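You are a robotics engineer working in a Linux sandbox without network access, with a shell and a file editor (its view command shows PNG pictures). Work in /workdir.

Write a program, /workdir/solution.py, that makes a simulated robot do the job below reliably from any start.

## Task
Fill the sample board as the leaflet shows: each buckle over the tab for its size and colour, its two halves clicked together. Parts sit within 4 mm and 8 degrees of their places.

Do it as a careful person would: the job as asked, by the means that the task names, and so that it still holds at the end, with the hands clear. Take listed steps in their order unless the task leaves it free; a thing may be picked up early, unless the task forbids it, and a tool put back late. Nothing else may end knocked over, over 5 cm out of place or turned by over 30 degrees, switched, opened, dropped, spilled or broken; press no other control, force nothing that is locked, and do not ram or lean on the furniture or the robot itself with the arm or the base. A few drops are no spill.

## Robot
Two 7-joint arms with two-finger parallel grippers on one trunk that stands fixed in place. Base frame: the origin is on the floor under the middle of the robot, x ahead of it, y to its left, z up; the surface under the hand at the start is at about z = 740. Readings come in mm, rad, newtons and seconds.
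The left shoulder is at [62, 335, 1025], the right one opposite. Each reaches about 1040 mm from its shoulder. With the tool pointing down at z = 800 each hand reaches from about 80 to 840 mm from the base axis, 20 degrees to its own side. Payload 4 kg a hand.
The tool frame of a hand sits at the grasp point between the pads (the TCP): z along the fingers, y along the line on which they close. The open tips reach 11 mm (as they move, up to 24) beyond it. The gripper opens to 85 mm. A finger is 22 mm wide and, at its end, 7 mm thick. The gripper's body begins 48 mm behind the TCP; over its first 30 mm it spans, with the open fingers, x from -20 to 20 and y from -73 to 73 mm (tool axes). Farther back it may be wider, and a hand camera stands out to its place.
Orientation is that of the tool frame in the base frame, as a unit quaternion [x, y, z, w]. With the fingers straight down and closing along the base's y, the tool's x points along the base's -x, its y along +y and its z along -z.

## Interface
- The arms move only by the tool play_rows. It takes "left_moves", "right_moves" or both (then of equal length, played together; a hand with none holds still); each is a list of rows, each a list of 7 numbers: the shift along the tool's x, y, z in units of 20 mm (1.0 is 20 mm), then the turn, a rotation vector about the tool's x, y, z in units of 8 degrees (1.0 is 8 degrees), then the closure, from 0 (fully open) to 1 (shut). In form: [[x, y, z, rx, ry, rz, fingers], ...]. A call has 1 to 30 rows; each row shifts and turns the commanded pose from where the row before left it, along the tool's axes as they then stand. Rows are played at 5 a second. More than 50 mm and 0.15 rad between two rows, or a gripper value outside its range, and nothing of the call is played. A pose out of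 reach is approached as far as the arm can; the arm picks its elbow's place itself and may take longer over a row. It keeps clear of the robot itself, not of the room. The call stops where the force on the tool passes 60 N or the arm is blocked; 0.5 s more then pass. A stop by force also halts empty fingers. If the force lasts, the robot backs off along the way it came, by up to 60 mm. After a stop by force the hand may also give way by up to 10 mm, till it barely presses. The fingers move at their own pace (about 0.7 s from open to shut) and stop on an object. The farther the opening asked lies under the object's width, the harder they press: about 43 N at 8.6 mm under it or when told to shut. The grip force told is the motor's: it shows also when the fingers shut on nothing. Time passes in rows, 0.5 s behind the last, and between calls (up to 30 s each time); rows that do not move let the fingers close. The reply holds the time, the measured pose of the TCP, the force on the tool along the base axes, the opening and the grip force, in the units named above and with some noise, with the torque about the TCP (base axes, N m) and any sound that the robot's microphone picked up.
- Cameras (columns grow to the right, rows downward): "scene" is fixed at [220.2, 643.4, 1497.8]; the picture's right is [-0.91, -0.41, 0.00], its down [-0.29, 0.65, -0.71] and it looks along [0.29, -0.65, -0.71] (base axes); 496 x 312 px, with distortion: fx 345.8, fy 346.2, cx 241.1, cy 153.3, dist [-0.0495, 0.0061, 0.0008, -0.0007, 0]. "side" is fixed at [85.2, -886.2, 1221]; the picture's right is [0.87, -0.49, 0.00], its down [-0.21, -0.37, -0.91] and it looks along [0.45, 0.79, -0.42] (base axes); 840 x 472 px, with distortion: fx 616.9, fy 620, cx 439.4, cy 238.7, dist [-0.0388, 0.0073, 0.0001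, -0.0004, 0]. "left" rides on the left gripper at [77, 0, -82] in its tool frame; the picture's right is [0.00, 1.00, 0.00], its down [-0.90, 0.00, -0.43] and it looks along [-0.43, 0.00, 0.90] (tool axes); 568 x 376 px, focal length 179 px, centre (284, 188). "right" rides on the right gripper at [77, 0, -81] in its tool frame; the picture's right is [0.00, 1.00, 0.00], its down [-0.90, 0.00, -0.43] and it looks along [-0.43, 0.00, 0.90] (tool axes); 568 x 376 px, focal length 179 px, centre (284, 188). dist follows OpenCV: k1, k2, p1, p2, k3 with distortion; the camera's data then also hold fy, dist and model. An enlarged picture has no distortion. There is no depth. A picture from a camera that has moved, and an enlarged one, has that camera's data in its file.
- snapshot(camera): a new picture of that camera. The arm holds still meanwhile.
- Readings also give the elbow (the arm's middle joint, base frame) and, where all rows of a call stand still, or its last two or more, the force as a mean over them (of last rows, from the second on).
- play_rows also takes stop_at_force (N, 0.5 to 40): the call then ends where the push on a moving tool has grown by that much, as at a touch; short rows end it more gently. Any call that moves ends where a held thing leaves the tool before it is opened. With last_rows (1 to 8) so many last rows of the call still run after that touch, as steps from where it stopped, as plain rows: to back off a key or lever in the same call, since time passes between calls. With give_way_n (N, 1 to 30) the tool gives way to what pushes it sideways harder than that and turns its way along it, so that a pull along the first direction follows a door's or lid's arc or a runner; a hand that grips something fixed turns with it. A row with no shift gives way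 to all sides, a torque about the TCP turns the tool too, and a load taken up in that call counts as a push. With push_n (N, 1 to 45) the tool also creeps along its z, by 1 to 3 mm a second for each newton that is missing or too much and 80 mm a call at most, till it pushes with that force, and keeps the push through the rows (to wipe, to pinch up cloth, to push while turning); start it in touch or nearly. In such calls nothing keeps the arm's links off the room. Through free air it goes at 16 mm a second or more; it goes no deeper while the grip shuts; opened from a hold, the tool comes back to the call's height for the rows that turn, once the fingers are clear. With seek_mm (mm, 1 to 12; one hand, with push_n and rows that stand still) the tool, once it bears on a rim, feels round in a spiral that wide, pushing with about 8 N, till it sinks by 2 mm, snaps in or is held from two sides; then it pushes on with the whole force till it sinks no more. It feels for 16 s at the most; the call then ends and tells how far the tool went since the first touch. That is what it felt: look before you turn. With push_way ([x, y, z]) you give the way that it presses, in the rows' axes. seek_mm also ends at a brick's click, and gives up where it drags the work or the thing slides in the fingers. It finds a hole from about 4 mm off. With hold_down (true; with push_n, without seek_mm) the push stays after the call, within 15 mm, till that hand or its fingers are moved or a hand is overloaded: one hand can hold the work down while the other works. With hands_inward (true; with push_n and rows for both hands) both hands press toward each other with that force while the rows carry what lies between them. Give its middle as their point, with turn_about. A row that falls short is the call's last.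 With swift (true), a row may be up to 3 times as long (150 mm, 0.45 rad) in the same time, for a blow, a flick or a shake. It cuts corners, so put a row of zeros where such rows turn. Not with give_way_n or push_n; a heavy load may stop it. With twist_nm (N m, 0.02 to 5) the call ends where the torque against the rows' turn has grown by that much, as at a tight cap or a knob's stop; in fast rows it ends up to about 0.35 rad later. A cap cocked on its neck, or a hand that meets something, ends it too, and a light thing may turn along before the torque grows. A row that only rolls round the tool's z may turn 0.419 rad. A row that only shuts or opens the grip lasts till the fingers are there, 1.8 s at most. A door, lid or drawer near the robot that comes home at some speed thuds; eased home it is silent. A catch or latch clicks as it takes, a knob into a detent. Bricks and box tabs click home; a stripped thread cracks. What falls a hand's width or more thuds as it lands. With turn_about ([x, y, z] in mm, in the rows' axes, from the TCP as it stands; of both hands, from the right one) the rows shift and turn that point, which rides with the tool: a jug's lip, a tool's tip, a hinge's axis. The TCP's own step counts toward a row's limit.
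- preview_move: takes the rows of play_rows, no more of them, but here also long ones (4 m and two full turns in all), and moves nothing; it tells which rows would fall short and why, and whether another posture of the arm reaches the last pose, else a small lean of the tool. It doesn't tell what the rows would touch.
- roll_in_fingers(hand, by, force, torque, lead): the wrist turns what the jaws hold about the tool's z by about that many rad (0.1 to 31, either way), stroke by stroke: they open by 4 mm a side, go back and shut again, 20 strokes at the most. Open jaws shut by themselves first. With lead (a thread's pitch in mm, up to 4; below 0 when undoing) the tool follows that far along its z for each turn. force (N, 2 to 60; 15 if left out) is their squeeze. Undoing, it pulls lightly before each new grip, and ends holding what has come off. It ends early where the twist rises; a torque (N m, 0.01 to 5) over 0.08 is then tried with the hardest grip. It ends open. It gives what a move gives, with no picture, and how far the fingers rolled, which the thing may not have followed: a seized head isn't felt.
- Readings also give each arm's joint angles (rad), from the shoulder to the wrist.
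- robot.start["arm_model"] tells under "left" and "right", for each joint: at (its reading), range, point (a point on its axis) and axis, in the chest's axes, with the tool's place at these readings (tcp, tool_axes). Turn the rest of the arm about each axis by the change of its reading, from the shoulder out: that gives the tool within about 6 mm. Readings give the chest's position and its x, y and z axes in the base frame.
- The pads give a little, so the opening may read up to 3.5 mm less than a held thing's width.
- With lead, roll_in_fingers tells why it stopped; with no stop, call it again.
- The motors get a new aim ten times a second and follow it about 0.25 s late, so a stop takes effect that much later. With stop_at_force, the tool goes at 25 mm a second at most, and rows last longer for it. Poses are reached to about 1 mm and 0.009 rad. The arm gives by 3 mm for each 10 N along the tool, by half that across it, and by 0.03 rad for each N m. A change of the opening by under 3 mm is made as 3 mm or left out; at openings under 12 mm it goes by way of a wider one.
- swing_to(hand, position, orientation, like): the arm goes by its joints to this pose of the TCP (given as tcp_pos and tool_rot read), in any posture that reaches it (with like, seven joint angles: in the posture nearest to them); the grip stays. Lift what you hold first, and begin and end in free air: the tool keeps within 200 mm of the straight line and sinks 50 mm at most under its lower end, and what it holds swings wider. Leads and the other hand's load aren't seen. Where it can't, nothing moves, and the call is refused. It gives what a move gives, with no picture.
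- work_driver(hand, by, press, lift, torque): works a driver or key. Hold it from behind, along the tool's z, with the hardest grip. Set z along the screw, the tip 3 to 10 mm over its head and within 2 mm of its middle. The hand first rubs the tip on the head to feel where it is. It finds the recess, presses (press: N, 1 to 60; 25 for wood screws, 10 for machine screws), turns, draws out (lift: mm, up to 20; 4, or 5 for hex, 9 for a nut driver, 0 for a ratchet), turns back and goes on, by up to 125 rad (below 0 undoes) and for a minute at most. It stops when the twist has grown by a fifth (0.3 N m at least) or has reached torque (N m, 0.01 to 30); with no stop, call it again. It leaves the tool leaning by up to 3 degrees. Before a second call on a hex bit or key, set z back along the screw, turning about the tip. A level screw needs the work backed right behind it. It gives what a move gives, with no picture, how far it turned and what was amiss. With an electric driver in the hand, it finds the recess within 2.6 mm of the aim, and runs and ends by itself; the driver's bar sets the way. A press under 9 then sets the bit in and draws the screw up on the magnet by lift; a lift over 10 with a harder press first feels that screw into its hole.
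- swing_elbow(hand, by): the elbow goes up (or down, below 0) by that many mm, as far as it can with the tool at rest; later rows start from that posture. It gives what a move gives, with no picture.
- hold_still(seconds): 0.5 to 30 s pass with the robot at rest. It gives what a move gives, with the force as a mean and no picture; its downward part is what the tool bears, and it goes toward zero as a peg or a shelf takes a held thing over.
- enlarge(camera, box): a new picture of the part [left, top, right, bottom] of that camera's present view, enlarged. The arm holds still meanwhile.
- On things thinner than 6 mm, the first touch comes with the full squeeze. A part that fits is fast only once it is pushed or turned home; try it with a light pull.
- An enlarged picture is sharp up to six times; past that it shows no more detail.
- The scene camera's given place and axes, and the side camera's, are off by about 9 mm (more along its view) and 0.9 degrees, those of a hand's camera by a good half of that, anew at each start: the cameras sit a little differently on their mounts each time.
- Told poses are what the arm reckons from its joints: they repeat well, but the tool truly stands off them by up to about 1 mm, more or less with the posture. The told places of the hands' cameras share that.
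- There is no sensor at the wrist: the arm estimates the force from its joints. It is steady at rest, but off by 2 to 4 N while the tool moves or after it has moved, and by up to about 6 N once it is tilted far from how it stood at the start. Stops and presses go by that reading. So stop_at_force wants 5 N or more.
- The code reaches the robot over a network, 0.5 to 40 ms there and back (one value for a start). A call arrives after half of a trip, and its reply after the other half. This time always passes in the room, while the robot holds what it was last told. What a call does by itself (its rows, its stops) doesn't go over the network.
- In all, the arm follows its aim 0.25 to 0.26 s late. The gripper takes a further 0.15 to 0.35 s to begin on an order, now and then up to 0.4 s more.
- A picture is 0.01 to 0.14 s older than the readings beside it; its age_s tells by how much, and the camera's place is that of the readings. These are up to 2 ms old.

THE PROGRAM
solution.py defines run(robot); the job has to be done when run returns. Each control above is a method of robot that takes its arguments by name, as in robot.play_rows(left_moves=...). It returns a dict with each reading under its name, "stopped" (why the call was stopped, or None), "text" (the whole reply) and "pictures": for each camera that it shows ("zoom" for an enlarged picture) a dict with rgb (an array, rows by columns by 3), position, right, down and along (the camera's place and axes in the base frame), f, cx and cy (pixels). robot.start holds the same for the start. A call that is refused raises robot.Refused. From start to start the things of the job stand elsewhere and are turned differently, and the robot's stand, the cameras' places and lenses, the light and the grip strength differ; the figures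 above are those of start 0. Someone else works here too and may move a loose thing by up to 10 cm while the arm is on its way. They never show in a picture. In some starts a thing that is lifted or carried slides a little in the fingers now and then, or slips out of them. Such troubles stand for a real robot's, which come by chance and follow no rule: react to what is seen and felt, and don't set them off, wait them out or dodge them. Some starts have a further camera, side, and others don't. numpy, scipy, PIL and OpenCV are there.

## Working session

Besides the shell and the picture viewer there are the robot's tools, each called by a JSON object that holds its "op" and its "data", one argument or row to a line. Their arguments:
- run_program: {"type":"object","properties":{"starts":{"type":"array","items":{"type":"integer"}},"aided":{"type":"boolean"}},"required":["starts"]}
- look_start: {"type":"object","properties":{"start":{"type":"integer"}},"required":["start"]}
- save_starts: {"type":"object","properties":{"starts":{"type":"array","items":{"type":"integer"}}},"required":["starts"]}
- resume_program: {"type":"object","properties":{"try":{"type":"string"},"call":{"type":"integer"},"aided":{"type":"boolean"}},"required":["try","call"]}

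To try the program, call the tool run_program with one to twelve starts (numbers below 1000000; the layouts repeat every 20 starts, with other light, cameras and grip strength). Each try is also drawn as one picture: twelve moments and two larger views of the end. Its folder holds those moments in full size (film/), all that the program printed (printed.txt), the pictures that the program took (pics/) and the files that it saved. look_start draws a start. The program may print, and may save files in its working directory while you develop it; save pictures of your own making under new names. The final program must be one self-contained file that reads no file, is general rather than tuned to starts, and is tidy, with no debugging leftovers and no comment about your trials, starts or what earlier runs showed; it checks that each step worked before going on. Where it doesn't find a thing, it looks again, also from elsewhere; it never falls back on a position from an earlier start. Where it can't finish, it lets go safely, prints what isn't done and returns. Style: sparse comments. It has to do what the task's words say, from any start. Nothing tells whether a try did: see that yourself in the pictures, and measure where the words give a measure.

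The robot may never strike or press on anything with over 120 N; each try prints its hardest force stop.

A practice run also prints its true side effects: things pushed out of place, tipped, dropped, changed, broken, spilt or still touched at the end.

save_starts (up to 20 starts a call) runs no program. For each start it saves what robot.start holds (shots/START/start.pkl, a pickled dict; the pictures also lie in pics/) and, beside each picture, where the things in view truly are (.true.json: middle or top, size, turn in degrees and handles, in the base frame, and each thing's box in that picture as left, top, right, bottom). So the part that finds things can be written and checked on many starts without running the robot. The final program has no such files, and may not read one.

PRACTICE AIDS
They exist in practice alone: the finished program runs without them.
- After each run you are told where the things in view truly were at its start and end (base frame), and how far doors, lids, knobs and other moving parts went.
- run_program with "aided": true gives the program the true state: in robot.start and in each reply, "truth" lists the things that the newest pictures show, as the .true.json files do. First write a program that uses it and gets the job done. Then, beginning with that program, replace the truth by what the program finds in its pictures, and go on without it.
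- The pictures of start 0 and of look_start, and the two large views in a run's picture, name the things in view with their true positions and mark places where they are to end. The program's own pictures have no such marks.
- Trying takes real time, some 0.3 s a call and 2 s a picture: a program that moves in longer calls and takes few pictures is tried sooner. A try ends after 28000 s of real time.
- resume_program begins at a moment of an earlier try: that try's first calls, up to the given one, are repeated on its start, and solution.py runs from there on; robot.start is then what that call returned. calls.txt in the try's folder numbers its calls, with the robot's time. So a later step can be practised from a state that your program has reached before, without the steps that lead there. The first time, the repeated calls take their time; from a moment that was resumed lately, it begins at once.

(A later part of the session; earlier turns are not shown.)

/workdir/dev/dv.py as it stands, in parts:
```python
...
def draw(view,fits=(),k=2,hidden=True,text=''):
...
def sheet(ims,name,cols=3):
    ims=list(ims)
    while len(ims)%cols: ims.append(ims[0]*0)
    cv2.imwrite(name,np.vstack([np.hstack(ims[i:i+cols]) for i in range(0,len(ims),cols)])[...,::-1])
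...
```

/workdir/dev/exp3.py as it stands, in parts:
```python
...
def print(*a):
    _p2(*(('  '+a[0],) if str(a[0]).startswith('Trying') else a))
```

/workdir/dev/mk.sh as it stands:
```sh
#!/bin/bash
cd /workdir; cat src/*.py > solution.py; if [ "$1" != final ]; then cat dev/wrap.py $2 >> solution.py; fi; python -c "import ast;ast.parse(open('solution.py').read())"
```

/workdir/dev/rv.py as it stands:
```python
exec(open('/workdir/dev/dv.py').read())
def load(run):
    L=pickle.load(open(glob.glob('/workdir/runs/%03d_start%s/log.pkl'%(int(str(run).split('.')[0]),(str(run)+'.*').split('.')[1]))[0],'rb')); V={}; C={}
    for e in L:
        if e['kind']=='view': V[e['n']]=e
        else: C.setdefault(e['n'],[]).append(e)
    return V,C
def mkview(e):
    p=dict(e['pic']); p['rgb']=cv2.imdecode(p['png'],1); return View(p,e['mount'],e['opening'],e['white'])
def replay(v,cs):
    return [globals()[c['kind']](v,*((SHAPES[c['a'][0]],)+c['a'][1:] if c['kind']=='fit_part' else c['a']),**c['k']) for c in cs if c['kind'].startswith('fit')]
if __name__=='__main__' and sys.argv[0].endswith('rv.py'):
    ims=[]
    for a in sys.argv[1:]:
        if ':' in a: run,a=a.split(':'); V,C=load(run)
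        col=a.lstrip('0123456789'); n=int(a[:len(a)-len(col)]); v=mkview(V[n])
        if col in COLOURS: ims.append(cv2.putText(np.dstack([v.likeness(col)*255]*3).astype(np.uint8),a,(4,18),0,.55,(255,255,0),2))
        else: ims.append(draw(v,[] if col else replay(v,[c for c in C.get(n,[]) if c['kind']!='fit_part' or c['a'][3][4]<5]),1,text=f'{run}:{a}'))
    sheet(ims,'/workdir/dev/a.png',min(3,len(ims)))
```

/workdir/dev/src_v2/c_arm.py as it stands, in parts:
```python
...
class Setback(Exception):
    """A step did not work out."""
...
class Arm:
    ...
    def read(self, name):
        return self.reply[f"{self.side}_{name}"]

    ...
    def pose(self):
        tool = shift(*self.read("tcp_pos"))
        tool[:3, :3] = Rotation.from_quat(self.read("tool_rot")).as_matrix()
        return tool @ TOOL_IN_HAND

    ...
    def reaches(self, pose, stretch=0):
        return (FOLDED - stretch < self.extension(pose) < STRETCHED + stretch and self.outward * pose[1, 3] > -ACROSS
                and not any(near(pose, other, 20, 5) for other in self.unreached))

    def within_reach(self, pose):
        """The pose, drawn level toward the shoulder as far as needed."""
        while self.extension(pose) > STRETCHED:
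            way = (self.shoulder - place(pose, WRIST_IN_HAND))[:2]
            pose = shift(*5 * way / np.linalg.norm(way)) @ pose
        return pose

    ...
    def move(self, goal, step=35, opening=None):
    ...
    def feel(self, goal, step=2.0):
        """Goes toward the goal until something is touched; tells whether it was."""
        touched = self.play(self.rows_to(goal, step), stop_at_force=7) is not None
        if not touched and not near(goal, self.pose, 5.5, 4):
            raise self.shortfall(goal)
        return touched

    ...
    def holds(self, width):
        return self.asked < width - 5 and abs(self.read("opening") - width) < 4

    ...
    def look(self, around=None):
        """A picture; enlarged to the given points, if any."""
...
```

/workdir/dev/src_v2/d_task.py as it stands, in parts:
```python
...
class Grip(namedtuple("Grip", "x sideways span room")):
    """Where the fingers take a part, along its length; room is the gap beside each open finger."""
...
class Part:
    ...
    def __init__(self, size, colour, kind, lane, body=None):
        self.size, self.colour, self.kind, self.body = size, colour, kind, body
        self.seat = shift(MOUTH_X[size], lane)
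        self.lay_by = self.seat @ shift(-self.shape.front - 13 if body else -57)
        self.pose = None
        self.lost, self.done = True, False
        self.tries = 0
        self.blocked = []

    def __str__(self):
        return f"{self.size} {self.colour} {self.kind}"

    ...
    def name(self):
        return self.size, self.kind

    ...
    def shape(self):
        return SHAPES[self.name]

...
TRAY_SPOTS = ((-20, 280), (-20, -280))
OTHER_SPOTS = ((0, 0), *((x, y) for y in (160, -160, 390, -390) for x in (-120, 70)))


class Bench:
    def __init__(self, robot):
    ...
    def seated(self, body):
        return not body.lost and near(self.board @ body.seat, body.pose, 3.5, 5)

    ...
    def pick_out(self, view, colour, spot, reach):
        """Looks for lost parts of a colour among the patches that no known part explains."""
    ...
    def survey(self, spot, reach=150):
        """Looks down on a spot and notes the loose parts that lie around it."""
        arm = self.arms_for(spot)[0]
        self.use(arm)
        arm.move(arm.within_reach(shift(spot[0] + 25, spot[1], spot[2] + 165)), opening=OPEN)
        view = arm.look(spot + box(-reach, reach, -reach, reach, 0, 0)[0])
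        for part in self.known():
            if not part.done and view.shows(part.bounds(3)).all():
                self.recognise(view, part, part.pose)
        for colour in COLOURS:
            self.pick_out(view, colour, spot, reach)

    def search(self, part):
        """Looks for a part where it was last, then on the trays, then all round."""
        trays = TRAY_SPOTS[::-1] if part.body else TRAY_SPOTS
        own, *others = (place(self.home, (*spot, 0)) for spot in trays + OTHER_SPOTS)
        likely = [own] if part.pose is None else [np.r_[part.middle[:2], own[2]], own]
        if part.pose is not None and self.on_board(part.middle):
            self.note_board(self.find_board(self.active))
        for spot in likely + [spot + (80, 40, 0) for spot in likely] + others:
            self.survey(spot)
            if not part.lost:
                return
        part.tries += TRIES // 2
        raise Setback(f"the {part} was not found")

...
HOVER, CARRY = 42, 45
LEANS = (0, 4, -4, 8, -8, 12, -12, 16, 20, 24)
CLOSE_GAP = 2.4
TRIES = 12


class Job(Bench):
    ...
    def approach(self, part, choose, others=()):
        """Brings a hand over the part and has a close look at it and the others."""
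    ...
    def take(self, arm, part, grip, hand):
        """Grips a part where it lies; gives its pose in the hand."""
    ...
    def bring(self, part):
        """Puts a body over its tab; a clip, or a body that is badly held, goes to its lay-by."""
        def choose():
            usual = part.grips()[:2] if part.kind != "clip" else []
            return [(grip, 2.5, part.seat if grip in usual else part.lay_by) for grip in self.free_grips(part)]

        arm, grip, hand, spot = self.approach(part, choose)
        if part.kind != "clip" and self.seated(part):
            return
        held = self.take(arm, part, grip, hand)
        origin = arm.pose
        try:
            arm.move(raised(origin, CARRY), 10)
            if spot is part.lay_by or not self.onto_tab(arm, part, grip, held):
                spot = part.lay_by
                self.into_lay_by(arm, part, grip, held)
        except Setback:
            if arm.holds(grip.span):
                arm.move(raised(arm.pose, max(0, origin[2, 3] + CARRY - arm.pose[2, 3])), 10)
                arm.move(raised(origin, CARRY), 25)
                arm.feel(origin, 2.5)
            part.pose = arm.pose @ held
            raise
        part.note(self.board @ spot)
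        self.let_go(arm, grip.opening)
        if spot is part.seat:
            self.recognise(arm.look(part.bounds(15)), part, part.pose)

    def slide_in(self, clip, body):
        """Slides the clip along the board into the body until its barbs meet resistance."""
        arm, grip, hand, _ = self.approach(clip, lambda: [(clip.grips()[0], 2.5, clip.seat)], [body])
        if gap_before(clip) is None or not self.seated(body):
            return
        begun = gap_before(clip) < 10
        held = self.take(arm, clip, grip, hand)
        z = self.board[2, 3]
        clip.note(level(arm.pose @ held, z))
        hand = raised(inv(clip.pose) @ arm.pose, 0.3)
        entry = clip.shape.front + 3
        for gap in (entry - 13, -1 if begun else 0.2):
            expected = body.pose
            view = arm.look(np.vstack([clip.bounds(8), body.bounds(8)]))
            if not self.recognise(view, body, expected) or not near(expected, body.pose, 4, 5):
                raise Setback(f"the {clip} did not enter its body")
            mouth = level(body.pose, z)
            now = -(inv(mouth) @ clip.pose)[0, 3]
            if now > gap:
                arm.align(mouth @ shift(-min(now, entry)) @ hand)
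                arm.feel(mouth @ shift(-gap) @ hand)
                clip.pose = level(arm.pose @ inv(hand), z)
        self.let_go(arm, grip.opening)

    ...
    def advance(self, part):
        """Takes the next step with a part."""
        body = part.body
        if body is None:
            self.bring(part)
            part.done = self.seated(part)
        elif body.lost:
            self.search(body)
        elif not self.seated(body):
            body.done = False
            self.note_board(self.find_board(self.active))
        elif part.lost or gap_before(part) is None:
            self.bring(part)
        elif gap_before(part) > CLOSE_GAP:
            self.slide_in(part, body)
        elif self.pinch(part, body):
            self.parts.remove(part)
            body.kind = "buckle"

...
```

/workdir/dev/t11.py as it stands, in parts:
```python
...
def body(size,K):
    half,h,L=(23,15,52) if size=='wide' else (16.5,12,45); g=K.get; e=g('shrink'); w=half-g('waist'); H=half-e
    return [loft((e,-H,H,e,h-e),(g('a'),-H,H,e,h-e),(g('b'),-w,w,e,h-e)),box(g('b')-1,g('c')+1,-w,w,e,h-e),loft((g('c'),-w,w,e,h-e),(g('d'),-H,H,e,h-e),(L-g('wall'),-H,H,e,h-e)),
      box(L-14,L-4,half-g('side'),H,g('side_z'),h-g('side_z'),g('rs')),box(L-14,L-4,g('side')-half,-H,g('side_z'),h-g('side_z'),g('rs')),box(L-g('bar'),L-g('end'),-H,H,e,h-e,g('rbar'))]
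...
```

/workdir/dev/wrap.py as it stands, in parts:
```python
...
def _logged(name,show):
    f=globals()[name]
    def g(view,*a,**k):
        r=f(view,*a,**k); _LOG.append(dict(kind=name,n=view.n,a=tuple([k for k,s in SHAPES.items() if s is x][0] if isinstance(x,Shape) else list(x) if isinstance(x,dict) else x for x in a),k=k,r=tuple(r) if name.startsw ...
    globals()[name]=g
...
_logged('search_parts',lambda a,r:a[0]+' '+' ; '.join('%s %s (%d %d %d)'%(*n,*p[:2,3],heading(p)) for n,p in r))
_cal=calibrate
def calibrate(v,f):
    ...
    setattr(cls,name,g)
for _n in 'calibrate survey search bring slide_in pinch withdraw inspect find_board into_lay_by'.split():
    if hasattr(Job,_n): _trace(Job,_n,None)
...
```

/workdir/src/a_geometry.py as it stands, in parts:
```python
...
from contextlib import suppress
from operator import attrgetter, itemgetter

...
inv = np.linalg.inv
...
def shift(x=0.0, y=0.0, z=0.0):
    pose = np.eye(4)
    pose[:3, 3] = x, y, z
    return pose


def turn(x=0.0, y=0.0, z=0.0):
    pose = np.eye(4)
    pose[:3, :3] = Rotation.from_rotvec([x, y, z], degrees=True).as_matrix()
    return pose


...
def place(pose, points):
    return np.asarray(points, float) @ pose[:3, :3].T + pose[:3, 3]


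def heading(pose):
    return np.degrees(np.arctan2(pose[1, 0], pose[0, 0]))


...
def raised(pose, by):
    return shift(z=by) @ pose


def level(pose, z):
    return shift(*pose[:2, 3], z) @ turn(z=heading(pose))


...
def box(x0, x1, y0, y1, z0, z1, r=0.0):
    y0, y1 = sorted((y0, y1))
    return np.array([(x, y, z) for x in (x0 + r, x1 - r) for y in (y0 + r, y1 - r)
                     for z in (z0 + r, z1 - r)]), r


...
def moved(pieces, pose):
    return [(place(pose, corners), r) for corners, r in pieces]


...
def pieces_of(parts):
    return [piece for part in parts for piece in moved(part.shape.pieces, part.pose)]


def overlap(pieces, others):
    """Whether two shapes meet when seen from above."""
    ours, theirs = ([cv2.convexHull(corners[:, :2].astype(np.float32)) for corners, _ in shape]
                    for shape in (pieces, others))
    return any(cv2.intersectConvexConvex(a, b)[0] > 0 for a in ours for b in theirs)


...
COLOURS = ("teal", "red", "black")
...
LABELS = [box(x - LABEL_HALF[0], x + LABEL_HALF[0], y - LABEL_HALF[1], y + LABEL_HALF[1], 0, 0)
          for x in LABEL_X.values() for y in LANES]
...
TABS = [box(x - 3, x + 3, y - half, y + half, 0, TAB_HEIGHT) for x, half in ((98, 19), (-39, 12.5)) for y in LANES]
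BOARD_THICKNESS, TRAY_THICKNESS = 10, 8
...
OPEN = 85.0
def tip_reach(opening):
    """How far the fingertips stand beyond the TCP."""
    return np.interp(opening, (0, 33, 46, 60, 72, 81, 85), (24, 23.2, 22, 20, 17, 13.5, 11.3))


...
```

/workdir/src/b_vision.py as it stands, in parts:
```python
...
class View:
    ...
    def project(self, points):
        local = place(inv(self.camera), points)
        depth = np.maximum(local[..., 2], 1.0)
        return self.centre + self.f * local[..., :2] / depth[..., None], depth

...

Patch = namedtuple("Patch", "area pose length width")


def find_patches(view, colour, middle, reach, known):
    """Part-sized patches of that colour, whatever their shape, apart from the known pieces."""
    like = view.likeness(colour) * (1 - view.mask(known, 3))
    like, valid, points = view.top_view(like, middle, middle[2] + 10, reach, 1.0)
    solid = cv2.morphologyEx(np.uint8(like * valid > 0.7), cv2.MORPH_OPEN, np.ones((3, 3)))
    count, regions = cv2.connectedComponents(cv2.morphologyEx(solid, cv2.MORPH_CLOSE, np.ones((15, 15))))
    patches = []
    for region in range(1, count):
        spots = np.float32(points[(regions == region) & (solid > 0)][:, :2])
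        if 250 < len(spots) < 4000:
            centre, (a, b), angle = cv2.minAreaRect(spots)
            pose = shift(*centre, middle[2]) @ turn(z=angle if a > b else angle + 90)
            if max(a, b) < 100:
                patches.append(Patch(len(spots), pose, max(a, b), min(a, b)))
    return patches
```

```bash
cd /workdir; cat > dev/tp.py <<'E'
exec(open('/workdir/dev/rv.py').read())
ims=[]; seen=set()
for run in sys.argv[1:]:
    V,C=load(run); board=None; home=None
    for n in sorted(V):
        for c in C.get(n,[]):
            if c['kind']=='fit_board' and c['r'][1]>.7: board=level(c['r'][0],750); home=board if home is None else home
        sp=[c for c in C.get(n,[]) if c['kind']=='search_parts']
        if not sp or V[n]['truth'] is None: continue
        v=mkview(V[n]); tr=V[n]['truth']; tr=tr['things'] if isinstance(tr,dict) else tr
        _,_,middle,reach,known=sp[-1]['a']
        for col in COLOURS:
            for p in find_patches(v,col,middle,reach,list(known)+moved(LABELS,board)):
                x,y=(inv(home)@p.pose)[:2,3]
                if not(-270<x<165 and abs(y)<540): continue
                d=[np.hypot(*(np.array(t['centre'][:2])-p.pose[:2,3])) for t in tr if col in t['name']]
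                if not d or min(d)>30:
                    key=(run,col,round(x/30),round(y/30))
                    if key in seen: continue
                    seen.add(key)
                    print(run,n,col,'FALSE',p.area,np.round([x,y,p.length,p.width]))
                    im=draw(v,[],1,text=f'{run}:{n} {col} {p.area}')
                    q=v.project(place(p.pose,[(a*p.length/2,b*p.width/2,10) for a,b in((1,1),(1,-1),(-1,-1),(-1,1))]))[0]
                    cv2.polylines(im,[q.astype(np.int32)],True,(255,0,255),2); ims.append(im)
if ims: sheet(ims[:12],'/workdir/dev/a.png',3)
E
ls -d runs/012* runs/014*; python dev/tp.py 14.9 14.11 14.17 14.18 $(ls -d runs/012* | sed 's/runs.012_start/12./')
```

```text
runs/012_start0
runs/012_start1
runs/012_start13
runs/012_start16
runs/012_start3
runs/012_start5
runs/014_start11
runs/014_start17
runs/014_start18
runs/014_start9
14.11 33 black FALSE 459 [-168.  516.   48.   13.]
14.11 250 black FALSE 264 [-187. -145.   92.    2.]
14.11 352 black FALSE 357 [-164.  515.   56.   14.]
14.18 156 black FALSE 3753 [-232.  280.   92.   61.]
14.18 158 black FALSE 351 [  -5. -534.   35.   22.]
14.18 192 black FALSE 273 [-191.  -10.   91.    2.]
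14.18 243 black FALSE 1418 [ -81. -531.   75.   29.]
12.1 40 teal FALSE 861 [ -13. -417.   85.   26.]
12.1 61 teal FALSE 420 [-148. -167.   72.   19.]
12.1 61 teal FALSE 846 [-106. -418.   64.   26.]
12.1 68 black FALSE 3223 [-237.  278.   78.   49.]
12.1 70 black FALSE 1908 [-238. -324.   72.   37.]
```

View /workdir/dev/a.png

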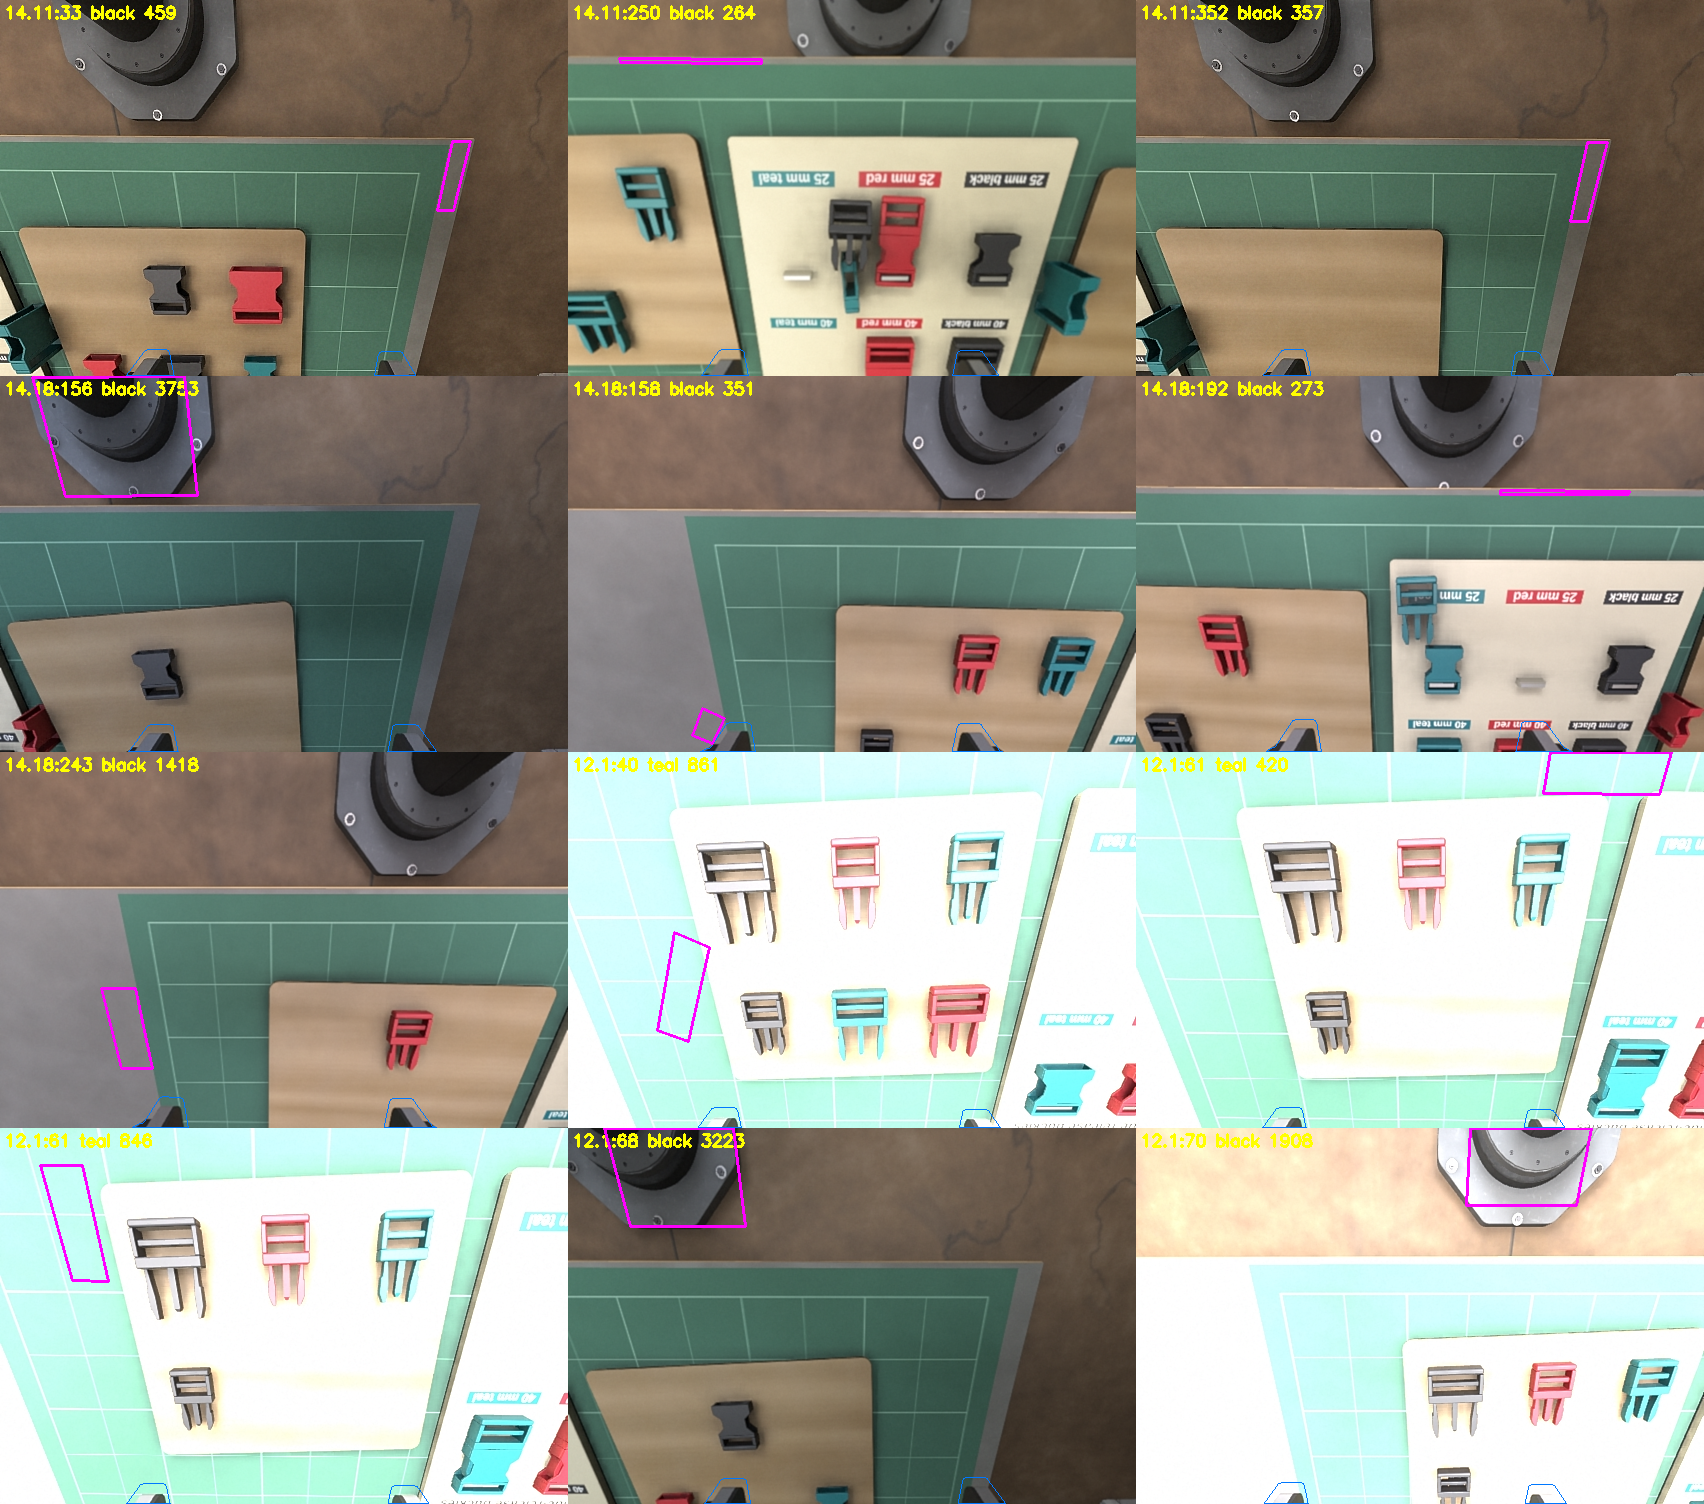

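```bash
cd /workdir; python - <<'E'
def sub(f,a,b,n=1):
    s=open(f).read(); assert s.count(a)==n,(a,s.count(a)); open(f,'w').write(s.replace(a,b))
g='src/a_geometry.py'; v='src/b_vision.py'; t='src/d_task.py'
sub(v,'if max(a, b) < 100:','if 8 < min(a, b) and max(a, b) < 100:')
sub(t,'''        self.tries = 0
        self.blocked = []
''','''        self.tries = self.misses = 0
        self.blocked = []
''')
sub(t,'''            self.pick_out(view, colour, spot, reach)

''','''            self.pick_out(view, colour, spot, reach)
        return view

    def strays(self, view, part, spot, reach):
        """Patches of the part's colour on and between the board and the trays that nothing else explains."""
        known = moved(LABELS, self.board) + pieces_of(self.known(part))
        return [patch for patch in find_patches(view, part.colour, spot, reach, known)
                if all(abs((inv(self.home) @ patch.pose)[:2, 3]) < WORK_HALF)]

''')
sub(t,'''        for spot in likely + [spot + (80, 40, 0) for spot in likely] + others:
            self.survey(spot)
            if not part.lost:
                return
        part.tries += TRIES // 2
''','''        patches = []
        for spot in likely + [spot + (80, 40, 0) for spot in likely] + others:
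            view = self.survey(spot)
            if not part.lost:
                return
            patches += self.strays(view, part, spot, 150)
        part.tries += TRIES // 4
        if patches:
            part.pose, part.misses = max(patches, key=AREA).pose @ shift(-part.shape.middle[0]), MISSES
''')
sub(v,'''Patch = namedtuple("Patch", "area pose length width")
''','''Patch = namedtuple("Patch", "area pose length width")
AREA = attrgetter("area")
''')
sub(t,'''OTHER_SPOTS = ((0, 0), *((x, y) for y in (160, -160, 390, -390) for x in (-120, 70)))
''','''OTHER_SPOTS = ((0, 0), *((x, y) for y in (160, -160, 390, -390) for x in (-120, 70)))
WORK_HALF = (165, 400)
TRIES, MISSES = 14, 4
''')
sub(t,'''CLOSE_GAP = 2.4
TRIES = 12
''','''CLOSE_GAP = 2.4
''')
sub(t,'''        self.blocked = []

    def __str__''','''        self.blocked = []
        self.ways = cycle((0, 90, 0, 45, -45))

    def __str__''')
sub(g,'from operator import','from itertools import cycle\nfrom operator import')
sub(t,'''        arm, grip, hand, spot = self.approach(part, choose)
        if part.kind != "clip" and self.seated(part):
            return
        held = self.take(arm, part, grip, hand)
''','''        part.misses += 1
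        arm, grip, hand, spot = self.approach(part, choose)
        if part.kind != "clip" and self.seated(part):
            part.misses = 0
            return
        held = self.take(arm, part, grip, hand)
        part.misses = 0
''')
sub(t,'''    def slide_in(self, clip, body):''','''    def grab(self, arm, part):
        """Closes the upright hand on a part as it lies, going by its patch of colour alone."""
        spot = np.r_[part.middle[:2], self.board[2, 3]]
        arm.move(arm.within_reach(shift(*spot + (60, 0, 120))), opening=OPEN)
        patches = self.strays(arm.look(spot + box(-70, 70, -70, 70, 0, 0)[0]), part, spot, 70)
        if not patches:
            raise Setback(f"the {part} could not be made out")
        patch, way = max(patches, key=AREA), next(part.ways)
        grip = Grip(0, True, min(patch.length if way else patch.width, OPEN - 14), 7)
        pose = patch.pose @ turn(z=way + 180 * (np.cos(np.radians(heading(patch.pose) + way - 45 * arm.outward)) < 0))
        swept = moved([box(-12, 12, -grip.opening / 2, grip.opening / 2, 0, 0)], pose)
        crowded = overlap(swept, moved(TABS, self.board) + pieces_of(self.known(part)))
        arm.move(raised(pose, 75), opening=grip.opening)
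        if arm.feel(raised(pose, tip_reach(grip.opening) + (16 if crowded else -BOARD_THICKNESS)), 3):
            arm.move(raised(arm.pose, tip_reach(grip.span - 15) - tip_reach(grip.opening) + 1), 5)
        arm.grip(0)
        if arm.read("opening") < 5:
            raise Setback(f"the fingers missed the {part}")

    def lay_flat(self, part):
        """Moves a part that is wedged or stands on edge to the clearest spot of the nearer tray."""
        trays = (place(self.home, (*spot, 0)) for spot in TRAY_SPOTS)
        tray = min(trays, key=lambda spot: np.linalg.norm(spot - part.middle))
        self.survey(tray)
        arm, others = self.active, self.known(part)
        spots = [shift(*tray + (x, y, 20)) for x in (-45, 0, 45) for y in (-55, 0, 55)]
        goal = max(spots, key=lambda spot: min([999 * arm.reaches(spot)]
                                               + [np.linalg.norm(other.middle - spot[:3, 3]) for other in others]))
        part.lost, part.misses = True, MISSES - 2
        self.grab(arm, part)
        on_edge = arm.read("opening") < 22
        arm.move(raised(arm.pose, 55), 10)
        arm.move(raised(goal, 60), 25)
        arm.feel(raised(goal, -5), 2.5)
        part.pose = raised(goal, -22)
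        arm.grip(OPEN)
        if on_edge:
            arm.move(raised(goal, 15), 10)
            arm.feel(arm.pose @ shift(y=65), 5)
        arm.move(raised(arm.pose, HOVER), 12)

    def slide_in(self, clip, body):''')
sub(t,'''        if body is None:
            self.bring(part)
            part.done = self.seated(part)
        elif body.lost:
            self.search(body)
        elif not self.seated(body):
''','''        if part.misses >= MISSES and part.pose is not None:
            self.lay_flat(part)
        elif body is None:
            self.bring(part)
            part.done = self.seated(part)
        elif not self.seated(body):
''')
s=open('dev/wrap.py').read()
s=s.replace("find_board into_lay_by'","find_board into_lay_by lay_flat grab'")
s=s.replace("_cal=calibrate","_logged('find_patches',lambda a,r:a[0]+' '+' ; '.join('%d (%d %d %d) %dx%d'%(p.area,*p.pose[:2,3],heading(p.pose),p.length,p.width) for p in r))\n_cal=calibrate")
s=s.replace("if name.startswith('fit') else r)); print","if name.startswith('fit') else [tuple(x) for x in r])); print")
open('dev/wrap.py','w').write(s)
E
cat > dev/exp4.py <<'E'
_rng=np.random.default_rng(int(_time.time()*1000)%100000); _drops={}
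_carry=Job.carry
def _tr(self,arm,part,tag):
    r=arm.robot.snapshot(camera='scene')
    tr=[t for t in r.get('truth',[]) if t['name']==f'{part.size} {part.colour} buckle {part.kind}']
    print('  '+tag,part,[(np.round(place(inv(self.board),t['centre'])).tolist(),t['yaw'],t.get('tilt'),t['foot_top_z']) for t in tr])
def _c(self,arm,part,grip,held,spot):
    if _drops.get(str(part),0)<1 and arm.holds(grip.span):
        _drops[str(part)]=1
        goal=raised(self.board@spot@inv(held),CARRY); a=arm.pose
        if _rng.random()<.65:
            side=np.sign((inv(self.board)@a)[1,3])
            mid=a.copy(); mid[:3,3]=place(self.board,(_rng.uniform(-70,50),side*_rng.uniform(132,160),a[2,3]-self.board[2,3]))
            mid=mid@turn(z=_rng.uniform(-15,15))@turn(x=_rng.choice([0,0,1])*_rng.uniform(25,40)*arm.outward)
        else:
            t=_rng.uniform(.5,1); mid=a.copy(); mid[:3,3]=a[:3,3]*(1-t)+goal[:3,3]*t+(0,0,25)
            mid=mid@turn(x=_rng.uniform(45,60)*arm.outward)
        with suppress(Setback): arm.move(mid,25)
        arm.grip(grip.span+14); arm.move(raised(a@shift(*(inv(a)@arm.pose)[:3,3]),40)); arm.grip(grip.span-10)
        _tr(self,arm,part,'DROP')
        raise Setback('dropped')
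    return _carry(self,arm,part,grip,held,spot)
Job.carry=_c
_lf=Job.lay_flat
def _l(self,part):
    _tr(self,self.active,part,'BEFORE')
    try: _lf(self,part)
    finally: _tr(self,self.active,part,'AFTER')
Job.lay_flat=_l
_p2=print
def print(*a):
    _p2(*(('  '+a[0],) if str(a[0]).startswith('Trying') else a))
E
dev/mk.sh dev dev/exp4.py
```

```text
(no output)
```

{"op": "run_program", "data": {
  "starts": [9,11,17,18,2,6],
  "aided": true
}}

```text
start 9: the program ran to its end; ended at 1617 s after 1054 calls; force stops 0; side effects: none; picture: runs/015_start9/film.png
truly, at the start (base frame, mm): wide black buckle body middle [546.0, 357.0, 755.0], turned -92.0 degrees; wide red buckle body middle [451.0, 442.0, 755.0], turned -92.0 degrees; wide teal buckle body middle [446.0, 278.0, 755.0], turned -92.0 degrees; narrow black buckle body middle [445.0, 360.0, 754.0], turned -92.0 degrees; narrow red buckle body middle [540.0, 275.0, 754.0], turned -92.0 degrees; narrow teal buckle body middle [546.0, 439.0, 754.0], turned -92.0 degrees; wide black buckle clip middle [444.0, -297.0, 755.0], turned -90.0 degrees; wide red buckle clip middle [546.0, -133.0, 755.0], turned -90.0 degrees; wide teal buckle clip middle [546.0, -215.0, 755.0], turned -90.0 degrees; narrow black buckle clip middle [542.0, -297.0, 754.0], turned -90.0 degrees; narrow red buckle clip middle [440.0, -215.0, 754.0], turned -90.0 degrees; narrow teal buckle clip middle [440.0, -133.0, 754.0], turned -90.0 degrees; buckle clip board middle [495.0, -215.0, 744.0], turned -90.0 degrees; buckle body board middle [495.0, 358.0, 744.0], turned -92.0 degrees; buckle sample board middle [515.0, 70.0, 751.0], turned -90.0 degrees; leaflet middle [852.0, 37.0, 873.0], turned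 -100.0 degrees
truly, at the end (base frame, mm): wide black buckle body middle [596.0, 155.0, 758.0], turned -89.0 degrees; wide red buckle body middle [596.0, 71.0, 757.0], turned -90.0 degrees; wide teal buckle body middle [595.0, -12.0, 757.0], turned -90.0 degrees; narrow black buckle body middle [463.0, 156.0, 756.0], turned -90.0 degrees; narrow red buckle body middle [463.0, 72.0, 756.0], turned -90.0 degrees; narrow teal buckle body middle [461.0, -10.0, 756.0], turned -90.0 degrees; wide black buckle clip middle [573.0, 154.0, 758.0], turned -89.0 degrees; wide red buckle clip middle [573.0, 71.0, 757.0], turned -90.0 degrees; wide teal buckle clip middle [571.0, -12.0, 757.0], turned -90.0 degrees; narrow black buckle clip middle [440.0, 155.0, 756.0], turned -90.0 degrees; narrow red buckle clip middle [439.0, 72.0, 756.0], turned -90.0 degrees; narrow teal buckle clip middle [438.0, -11.0, 756.0], turned -90.0 degrees; buckle body board middle [495.0, 358.0, 744.0], turned -92.0 degrees; buckle clip board middle [495.0, -215.0, 744.0], turned -90.0 degrees; teal cord lock barrel middle [660.0, -595.0, 764.0], turned -90.0 degrees
All six buckles are on their tabs and closed.
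END sim 1617 real 1051 pictures 228 calls 1054

start 11: the program ran to its end; ended at 1711 s after 1113 calls; force stops 0; side effects: none; picture: runs/015_start11/film.png
truly, at the start (base frame, mm): wide black buckle body middle [547.0, 255.0, 755.0], turned -90.0 degrees; wide red buckle body middle [449.0, 337.0, 755.0], turned -90.0 degrees; wide teal buckle body middle [449.0, 173.0, 755.0], turned -90.0 degrees; narrow black buckle body middle [445.0, 255.0, 754.0], turned -90.0 degrees; narrow red buckle body middle [543.0, 173.0, 754.0], turned -90.0 degrees; narrow teal buckle body middle [543.0, 337.0, 754.0], turned -90.0 degrees; wide black buckle clip middle [425.0, -391.0, 755.0], turned -89.0 degrees; wide red buckle clip middle [524.0, -225.0, 755.0], turned -89.0 degrees; wide teal buckle clip middle [525.0, -307.0, 755.0], turned -89.0 degrees; narrow black buckle clip middle [523.0, -389.0, 754.0], turned -89.0 degrees; narrow red buckle clip middle [420.0, -309.0, 754.0], turned -89.0 degrees; narrow teal buckle clip middle [419.0, -227.0, 754.0], turned -89.0 degrees; buckle clip board middle [475.0, -308.0, 744.0], turned -89.0 degrees; buckle body board middle [495.0, 255.0, 744.0], turned -90.0 degrees; buckle sample board middle [515.0, -30.0, 751.0], turned -90.0 degrees
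truly, at the end (base frame, mm): wide black buckle body middle [596.0, 57.0, 758.0], turned -91.0 degrees; wide red buckle body middle [596.0, -26.0, 758.0], turned -90.0 degrees; wide teal buckle body middle [596.0, -110.0, 758.0], turned -91.0 degrees; narrow black buckle body middle [462.0, 57.0, 756.0], turned -91.0 degrees; narrow red buckle body middle [463.0, -27.0, 756.0], turned -91.0 degrees; narrow teal buckle body middle [463.0, -110.0, 756.0], turned -91.0 degrees; wide black buckle clip middle [572.0, 58.0, 758.0], turned -91.0 degrees; wide red buckle clip middle [573.0, -26.0, 758.0], turned -90.0 degrees; wide teal buckle clip middle [572.0, -109.0, 758.0], turned -91.0 degrees; narrow black buckle clip middle [439.0, 57.0, 756.0], turned 89.0 degrees; narrow red buckle clip middle [439.0, -26.0, 756.0], turned -91.0 degrees; narrow teal buckle clip middle [439.0, -109.0, 756.0], turned -91.0 degrees; buckle clip board middle [475.0, -308.0, 744.0], turned -89.0 degrees; buckle body board middle [495.0, 255.0, 744.0], turned -90.0 degrees
All six buckles are on their tabs and closed.
END sim 1711 real 1127 pictures 248 calls 1113

start 17: the program ran to its end; ended at 1542 s after 1001 calls; force stops 1, the hardest at 60 N; side effects: none; picture: runs/015_start17/film.png
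truly, at the start (base frame, mm): wide black buckle body middle [497.0, 345.0, 755.0], turned -92.0 degrees; wide red buckle body middle [402.0, 430.0, 755.0], turned -92.0 degrees; wide teal buckle body middle [397.0, 266.0, 755.0], turned -92.0 degrees; narrow black buckle body middle [396.0, 348.0, 754.0], turned -92.0 degrees; narrow red buckle body middle [491.0, 263.0, 754.0], turned -92.0 degrees; narrow teal buckle body middle [496.0, 427.0, 754.0], turned -92.0 degrees; wide black buckle clip middle [394.0, -297.0, 755.0], turned -90.0 degrees; wide red buckle clip middle [496.0, -133.0, 755.0], turned -90.0 degrees; wide teal buckle clip middle [496.0, -215.0, 755.0], turned -90.0 degrees; narrow black buckle clip middle [492.0, -297.0, 754.0], turned -90.0 degrees; narrow red buckle clip middle [390.0, -215.0, 754.0], turned -90.0 degrees; narrow teal buckle clip middle [390.0, -133.0, 754.0], turned -90.0 degrees; buckle clip board middle [445.0, -215.0, 744.0], turned -90.0 degrees; buckle body board middle [445.0, 347.0, 744.0], turned -92.0 degrees; buckle sample board middle [465.0, 70.0, 751.0], turned -90.0 degrees
truly, at the end (base frame, mm): wide black buckle body middle [548.0, 160.0, 757.0], turned -91.0 degrees; wide red buckle body middle [547.0, 76.0, 758.0], turned -91.0 degrees; wide teal buckle body middle [547.0, -7.0, 757.0], turned -92.0 degrees; narrow black buckle body middle [414.0, 162.0, 756.0], turned -92.0 degrees; narrow red buckle body middle [414.0, 78.0, 756.0], turned -91.0 degrees; narrow teal buckle body middle [413.0, -6.0, 756.0], turned -91.0 degrees; wide black buckle clip middle [525.0, 160.0, 757.0], turned -91.0 degrees; wide red buckle clip middle [524.0, 76.0, 758.0], turned -91.0 degrees; wide teal buckle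 clip middle [523.0, -7.0, 757.0], turned -92.0 degrees; narrow black buckle clip middle [391.0, 162.0, 756.0], turned -92.0 degrees; narrow red buckle clip middle [390.0, 78.0, 756.0], turned -91.0 degrees; narrow teal buckle clip middle [390.0, -6.0, 756.0], turned -91.0 degrees; buckle body board middle [445.0, 347.0, 744.0], turned -92.0 degrees; buckle clip board middle [445.0, -215.0, 744.0], turned -90.0 degrees; teal cord lock barrel middle [610.0, -595.0, 764.0], turned -90.0 degrees; red cord lock barrel middle [670.0, -595.0, 764.0], turned -90.0 degrees
All six buckles are on their tabs and closed.
END sim 1542 real 992 pictures 230 calls 1001

start 18: the program ran to its end; ended at 1648 s after 974 calls; force stops 0; side effects: none; picture: runs/015_start18/film.png
truly, at the start (base frame, mm): wide black buckle body middle [556.0, 305.0, 755.0], turned -86.0 degrees; wide red buckle body middle [452.0, 379.0, 755.0], turned -86.0 degrees; wide teal buckle body middle [464.0, 216.0, 755.0], turned -86.0 degrees; narrow black buckle body middle [455.0, 297.0, 754.0], turned -86.0 degrees; narrow red buckle body middle [558.0, 223.0, 754.0], turned -86.0 degrees; narrow teal buckle body middle [547.0, 386.0, 754.0], turned -86.0 degrees; wide black buckle clip middle [446.0, -339.0, 755.0], turned -91.0 degrees; wide red buckle clip middle [551.0, -176.0, 755.0], turned -91.0 degrees; wide teal buckle clip middle [549.0, -258.0, 755.0], turned -91.0 degrees; narrow black buckle clip middle [544.0, -340.0, 754.0], turned -91.0 degrees; narrow red buckle clip middle [444.0, -257.0, 754.0], turned -91.0 degrees; narrow teal buckle clip middle [445.0, -175.0, 754.0], turned -91.0 degrees; buckle body board middle [504.0, 301.0, 744.0], turned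 -86.0 degrees; buckle clip board middle [499.0, -258.0, 744.0], turned -91.0 degrees; buckle sample board middle [515.0, 20.0, 751.0], turned -90.0 degrees
truly, at the end (base frame, mm): wide black buckle body middle [597.0, 103.0, 758.0], turned -90.0 degrees; wide red buckle body middle [597.0, 22.0, 757.0], turned -90.0 degrees; wide teal buckle body middle [597.0, -62.0, 757.0], turned -90.0 degrees; narrow black buckle body middle [463.0, 104.0, 756.0], turned 90.0 degrees; narrow red buckle body middle [464.0, 21.0, 756.0], turned -90.0 degrees; narrow teal buckle body middle [464.0, -63.0, 756.0], turned -90.0 degrees; wide black buckle clip middle [573.0, 103.0, 758.0], turned -90.0 degrees; wide red buckle clip middle [573.0, 22.0, 757.0], turned -90.0 degrees; wide teal buckle clip middle [574.0, -62.0, 757.0], turned -90.0 degrees; narrow black buckle clip middle [440.0, 104.0, 756.0], turned -90.0 degrees; narrow red buckle clip middle [440.0, 21.0, 756.0], turned 90.0 degrees; narrow teal buckle clip middle [440.0, -63.0, 756.0], turned -90.0 degrees; buckle body board middle [504.0, 301.0, 744.0], turned -86.0 degrees; buckle clip board middle [499.0, -258.0, 744.0], turned -91.0 degrees; teal cord lock barrel middle [660.0, -645.0, 764.0], turned -90.0 degrees
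All six buckles are on their tabs and closed.
END sim 1648 real 1083 pictures 244 calls 974

start 2: the program ran to its end; ended at 1393 s after 913 calls; force stops 0; side effects: none; picture: runs/015_start2/film.png
truly, at the start (base frame, mm): wide black buckle body middle [657.0, 307.0, 755.0], turned -85.0 degrees; wide red buckle body middle [552.0, 381.0, 755.0], turned -85.0 degrees; wide teal buckle body middle [566.0, 217.0, 755.0], turned -85.0 degrees; narrow black buckle body middle [556.0, 299.0, 754.0], turned -85.0 degrees; narrow red buckle body middle [660.0, 225.0, 754.0], turned -85.0 degrees; narrow teal buckle body middle [647.0, 388.0, 754.0], turned -85.0 degrees; wide black buckle clip middle [541.0, -338.0, 755.0], turned -94.0 degrees; wide red buckle clip middle [655.0, -182.0, 755.0], turned -94.0 degrees; wide teal buckle clip middle [649.0, -264.0, 755.0], turned -94.0 degrees; narrow black buckle clip middle [639.0, -345.0, 754.0], turned -94.0 degrees; narrow red buckle clip middle [543.0, -256.0, 754.0], turned -94.0 degrees; narrow teal buckle clip middle [549.0, -174.0, 754.0], turned -94.0 degrees; buckle body board middle [605.0, 303.0, 744.0], turned -85.0 degrees; buckle sample board middle [615.0, 20.0, 751.0], turned -90.0 degrees; buckle clip board middle [598.0, -260.0, 744.0], turned -94.0 degrees
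truly, at the end (base frame, mm): wide black buckle body middle [698.0, 105.0, 757.0], turned -91.0 degrees; wide red buckle body middle [697.0, 23.0, 757.0], turned -91.0 degrees; wide teal buckle body middle [695.0, -62.0, 757.0], turned -90.0 degrees; narrow black buckle body middle [565.0, 108.0, 756.0], turned 89.0 degrees; narrow red buckle body middle [563.0, 24.0, 756.0], turned -91.0 degrees; narrow teal buckle body middle [563.0, -59.0, 756.0], turned -91.0 degrees; wide black buckle clip middle [675.0, 106.0, 757.0], turned -91.0 degrees; wide red buckle clip middle [674.0, 23.0, 757.0], turned -91.0 degrees; wide teal buckle clip middle [672.0, -62.0, 757.0], turned -90.0 degrees; narrow black buckle clip middle [542.0, 108.0, 756.0], turned -91.0 degrees; narrow red buckle clip middle [540.0, 25.0, 756.0], turned -91.0 degrees; narrow teal buckle clip middle [539.0, -58.0, 756.0], turned -91.0 degrees; buckle body board middle [605.0, 303.0, 744.0], turned -85.0 degrees; buckle clip board middle [598.0, -260.0, 744.0], turned -94.0 degrees
All six buckles are on their tabs and closed.
END sim 1393 real 889 pictures 190 calls 913

start 6: the program ran to its end; ended at 1756 s after 1153 calls; force stops 0; side effects: none; picture: runs/015_start6/film.png
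truly, at the start (base frame, mm): wide black buckle body middle [447.0, 255.0, 755.0], turned -90.0 degrees; wide red buckle body middle [349.0, 337.0, 755.0], turned -90.0 degrees; wide teal buckle body middle [349.0, 173.0, 755.0], turned -90.0 degrees; narrow black buckle body middle [345.0, 255.0, 754.0], turned -90.0 degrees; narrow red buckle body middle [443.0, 173.0, 754.0], turned -90.0 degrees; narrow teal buckle body middle [443.0, 337.0, 754.0], turned -90.0 degrees; wide black buckle clip middle [342.0, -388.0, 755.0], turned -95.0 degrees; wide red buckle clip middle [457.0, -233.0, 755.0], turned -95.0 degrees; wide teal buckle clip middle [450.0, -315.0, 755.0], turned -95.0 degrees; narrow black buckle clip middle [440.0, -396.0, 754.0], turned -95.0 degrees; narrow red buckle clip middle [345.0, -306.0, 754.0], turned -95.0 degrees; narrow teal buckle clip middle [351.0, -224.0, 754.0], turned -95.0 degrees; buckle clip board middle [400.0, -311.0, 744.0], turned -95.0 degrees; leaflet middle [708.0, -36.0, 873.0], turned -80.0 degrees; buckle body board middle [395.0, 255.0, 744.0], turned -90.0 degrees; buckle sample board middle [415.0, -30.0, 751.0], turned -90.0 degrees
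truly, at the end (base frame, mm): wide black buckle body middle [496.0, 60.0, 757.0], turned 93.0 degrees; wide red buckle body middle [497.0, -24.0, 757.0], turned -89.0 degrees; wide teal buckle body middle [496.0, -105.0, 758.0], turned -93.0 degrees; narrow black buckle body middle [363.0, 61.0, 756.0], turned -90.0 degrees; narrow red buckle body middle [363.0, -23.0, 756.0], turned -89.0 degrees; narrow teal buckle body middle [363.0, -107.0, 756.0], turned -89.0 degrees; wide black buckle clip middle [473.0, 58.0, 757.0], turned -87.0 degrees; wide red buckle clip middle [473.0, -24.0, 757.0], turned -89.0 degrees; wide teal buckle clip middle [473.0, -104.0, 758.0], turned -93.0 degrees; narrow black buckle clip middle [340.0, 61.0, 756.0], turned -90.0 degrees; narrow red buckle clip middle [340.0, -24.0, 756.0], turned -89.0 degrees; narrow teal buckle clip middle [339.0, -108.0, 756.0], turned -89.0 degrees; buckle clip board middle [400.0, -311.0, 744.0], turned -95.0 degrees; buckle body board middle [395.0, 259.0, 744.0], turned -89.0 degrees; teal cord lock barrel middle [560.0, -695.0, 764.0], turned -90.0 degrees; red cord lock barrel middle [620.0, -695.0, 764.0], turned -90.0 degrees
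All six buckles are on their tabs and closed.
END sim 1756 real 1158 pictures 245 calls 1153
```

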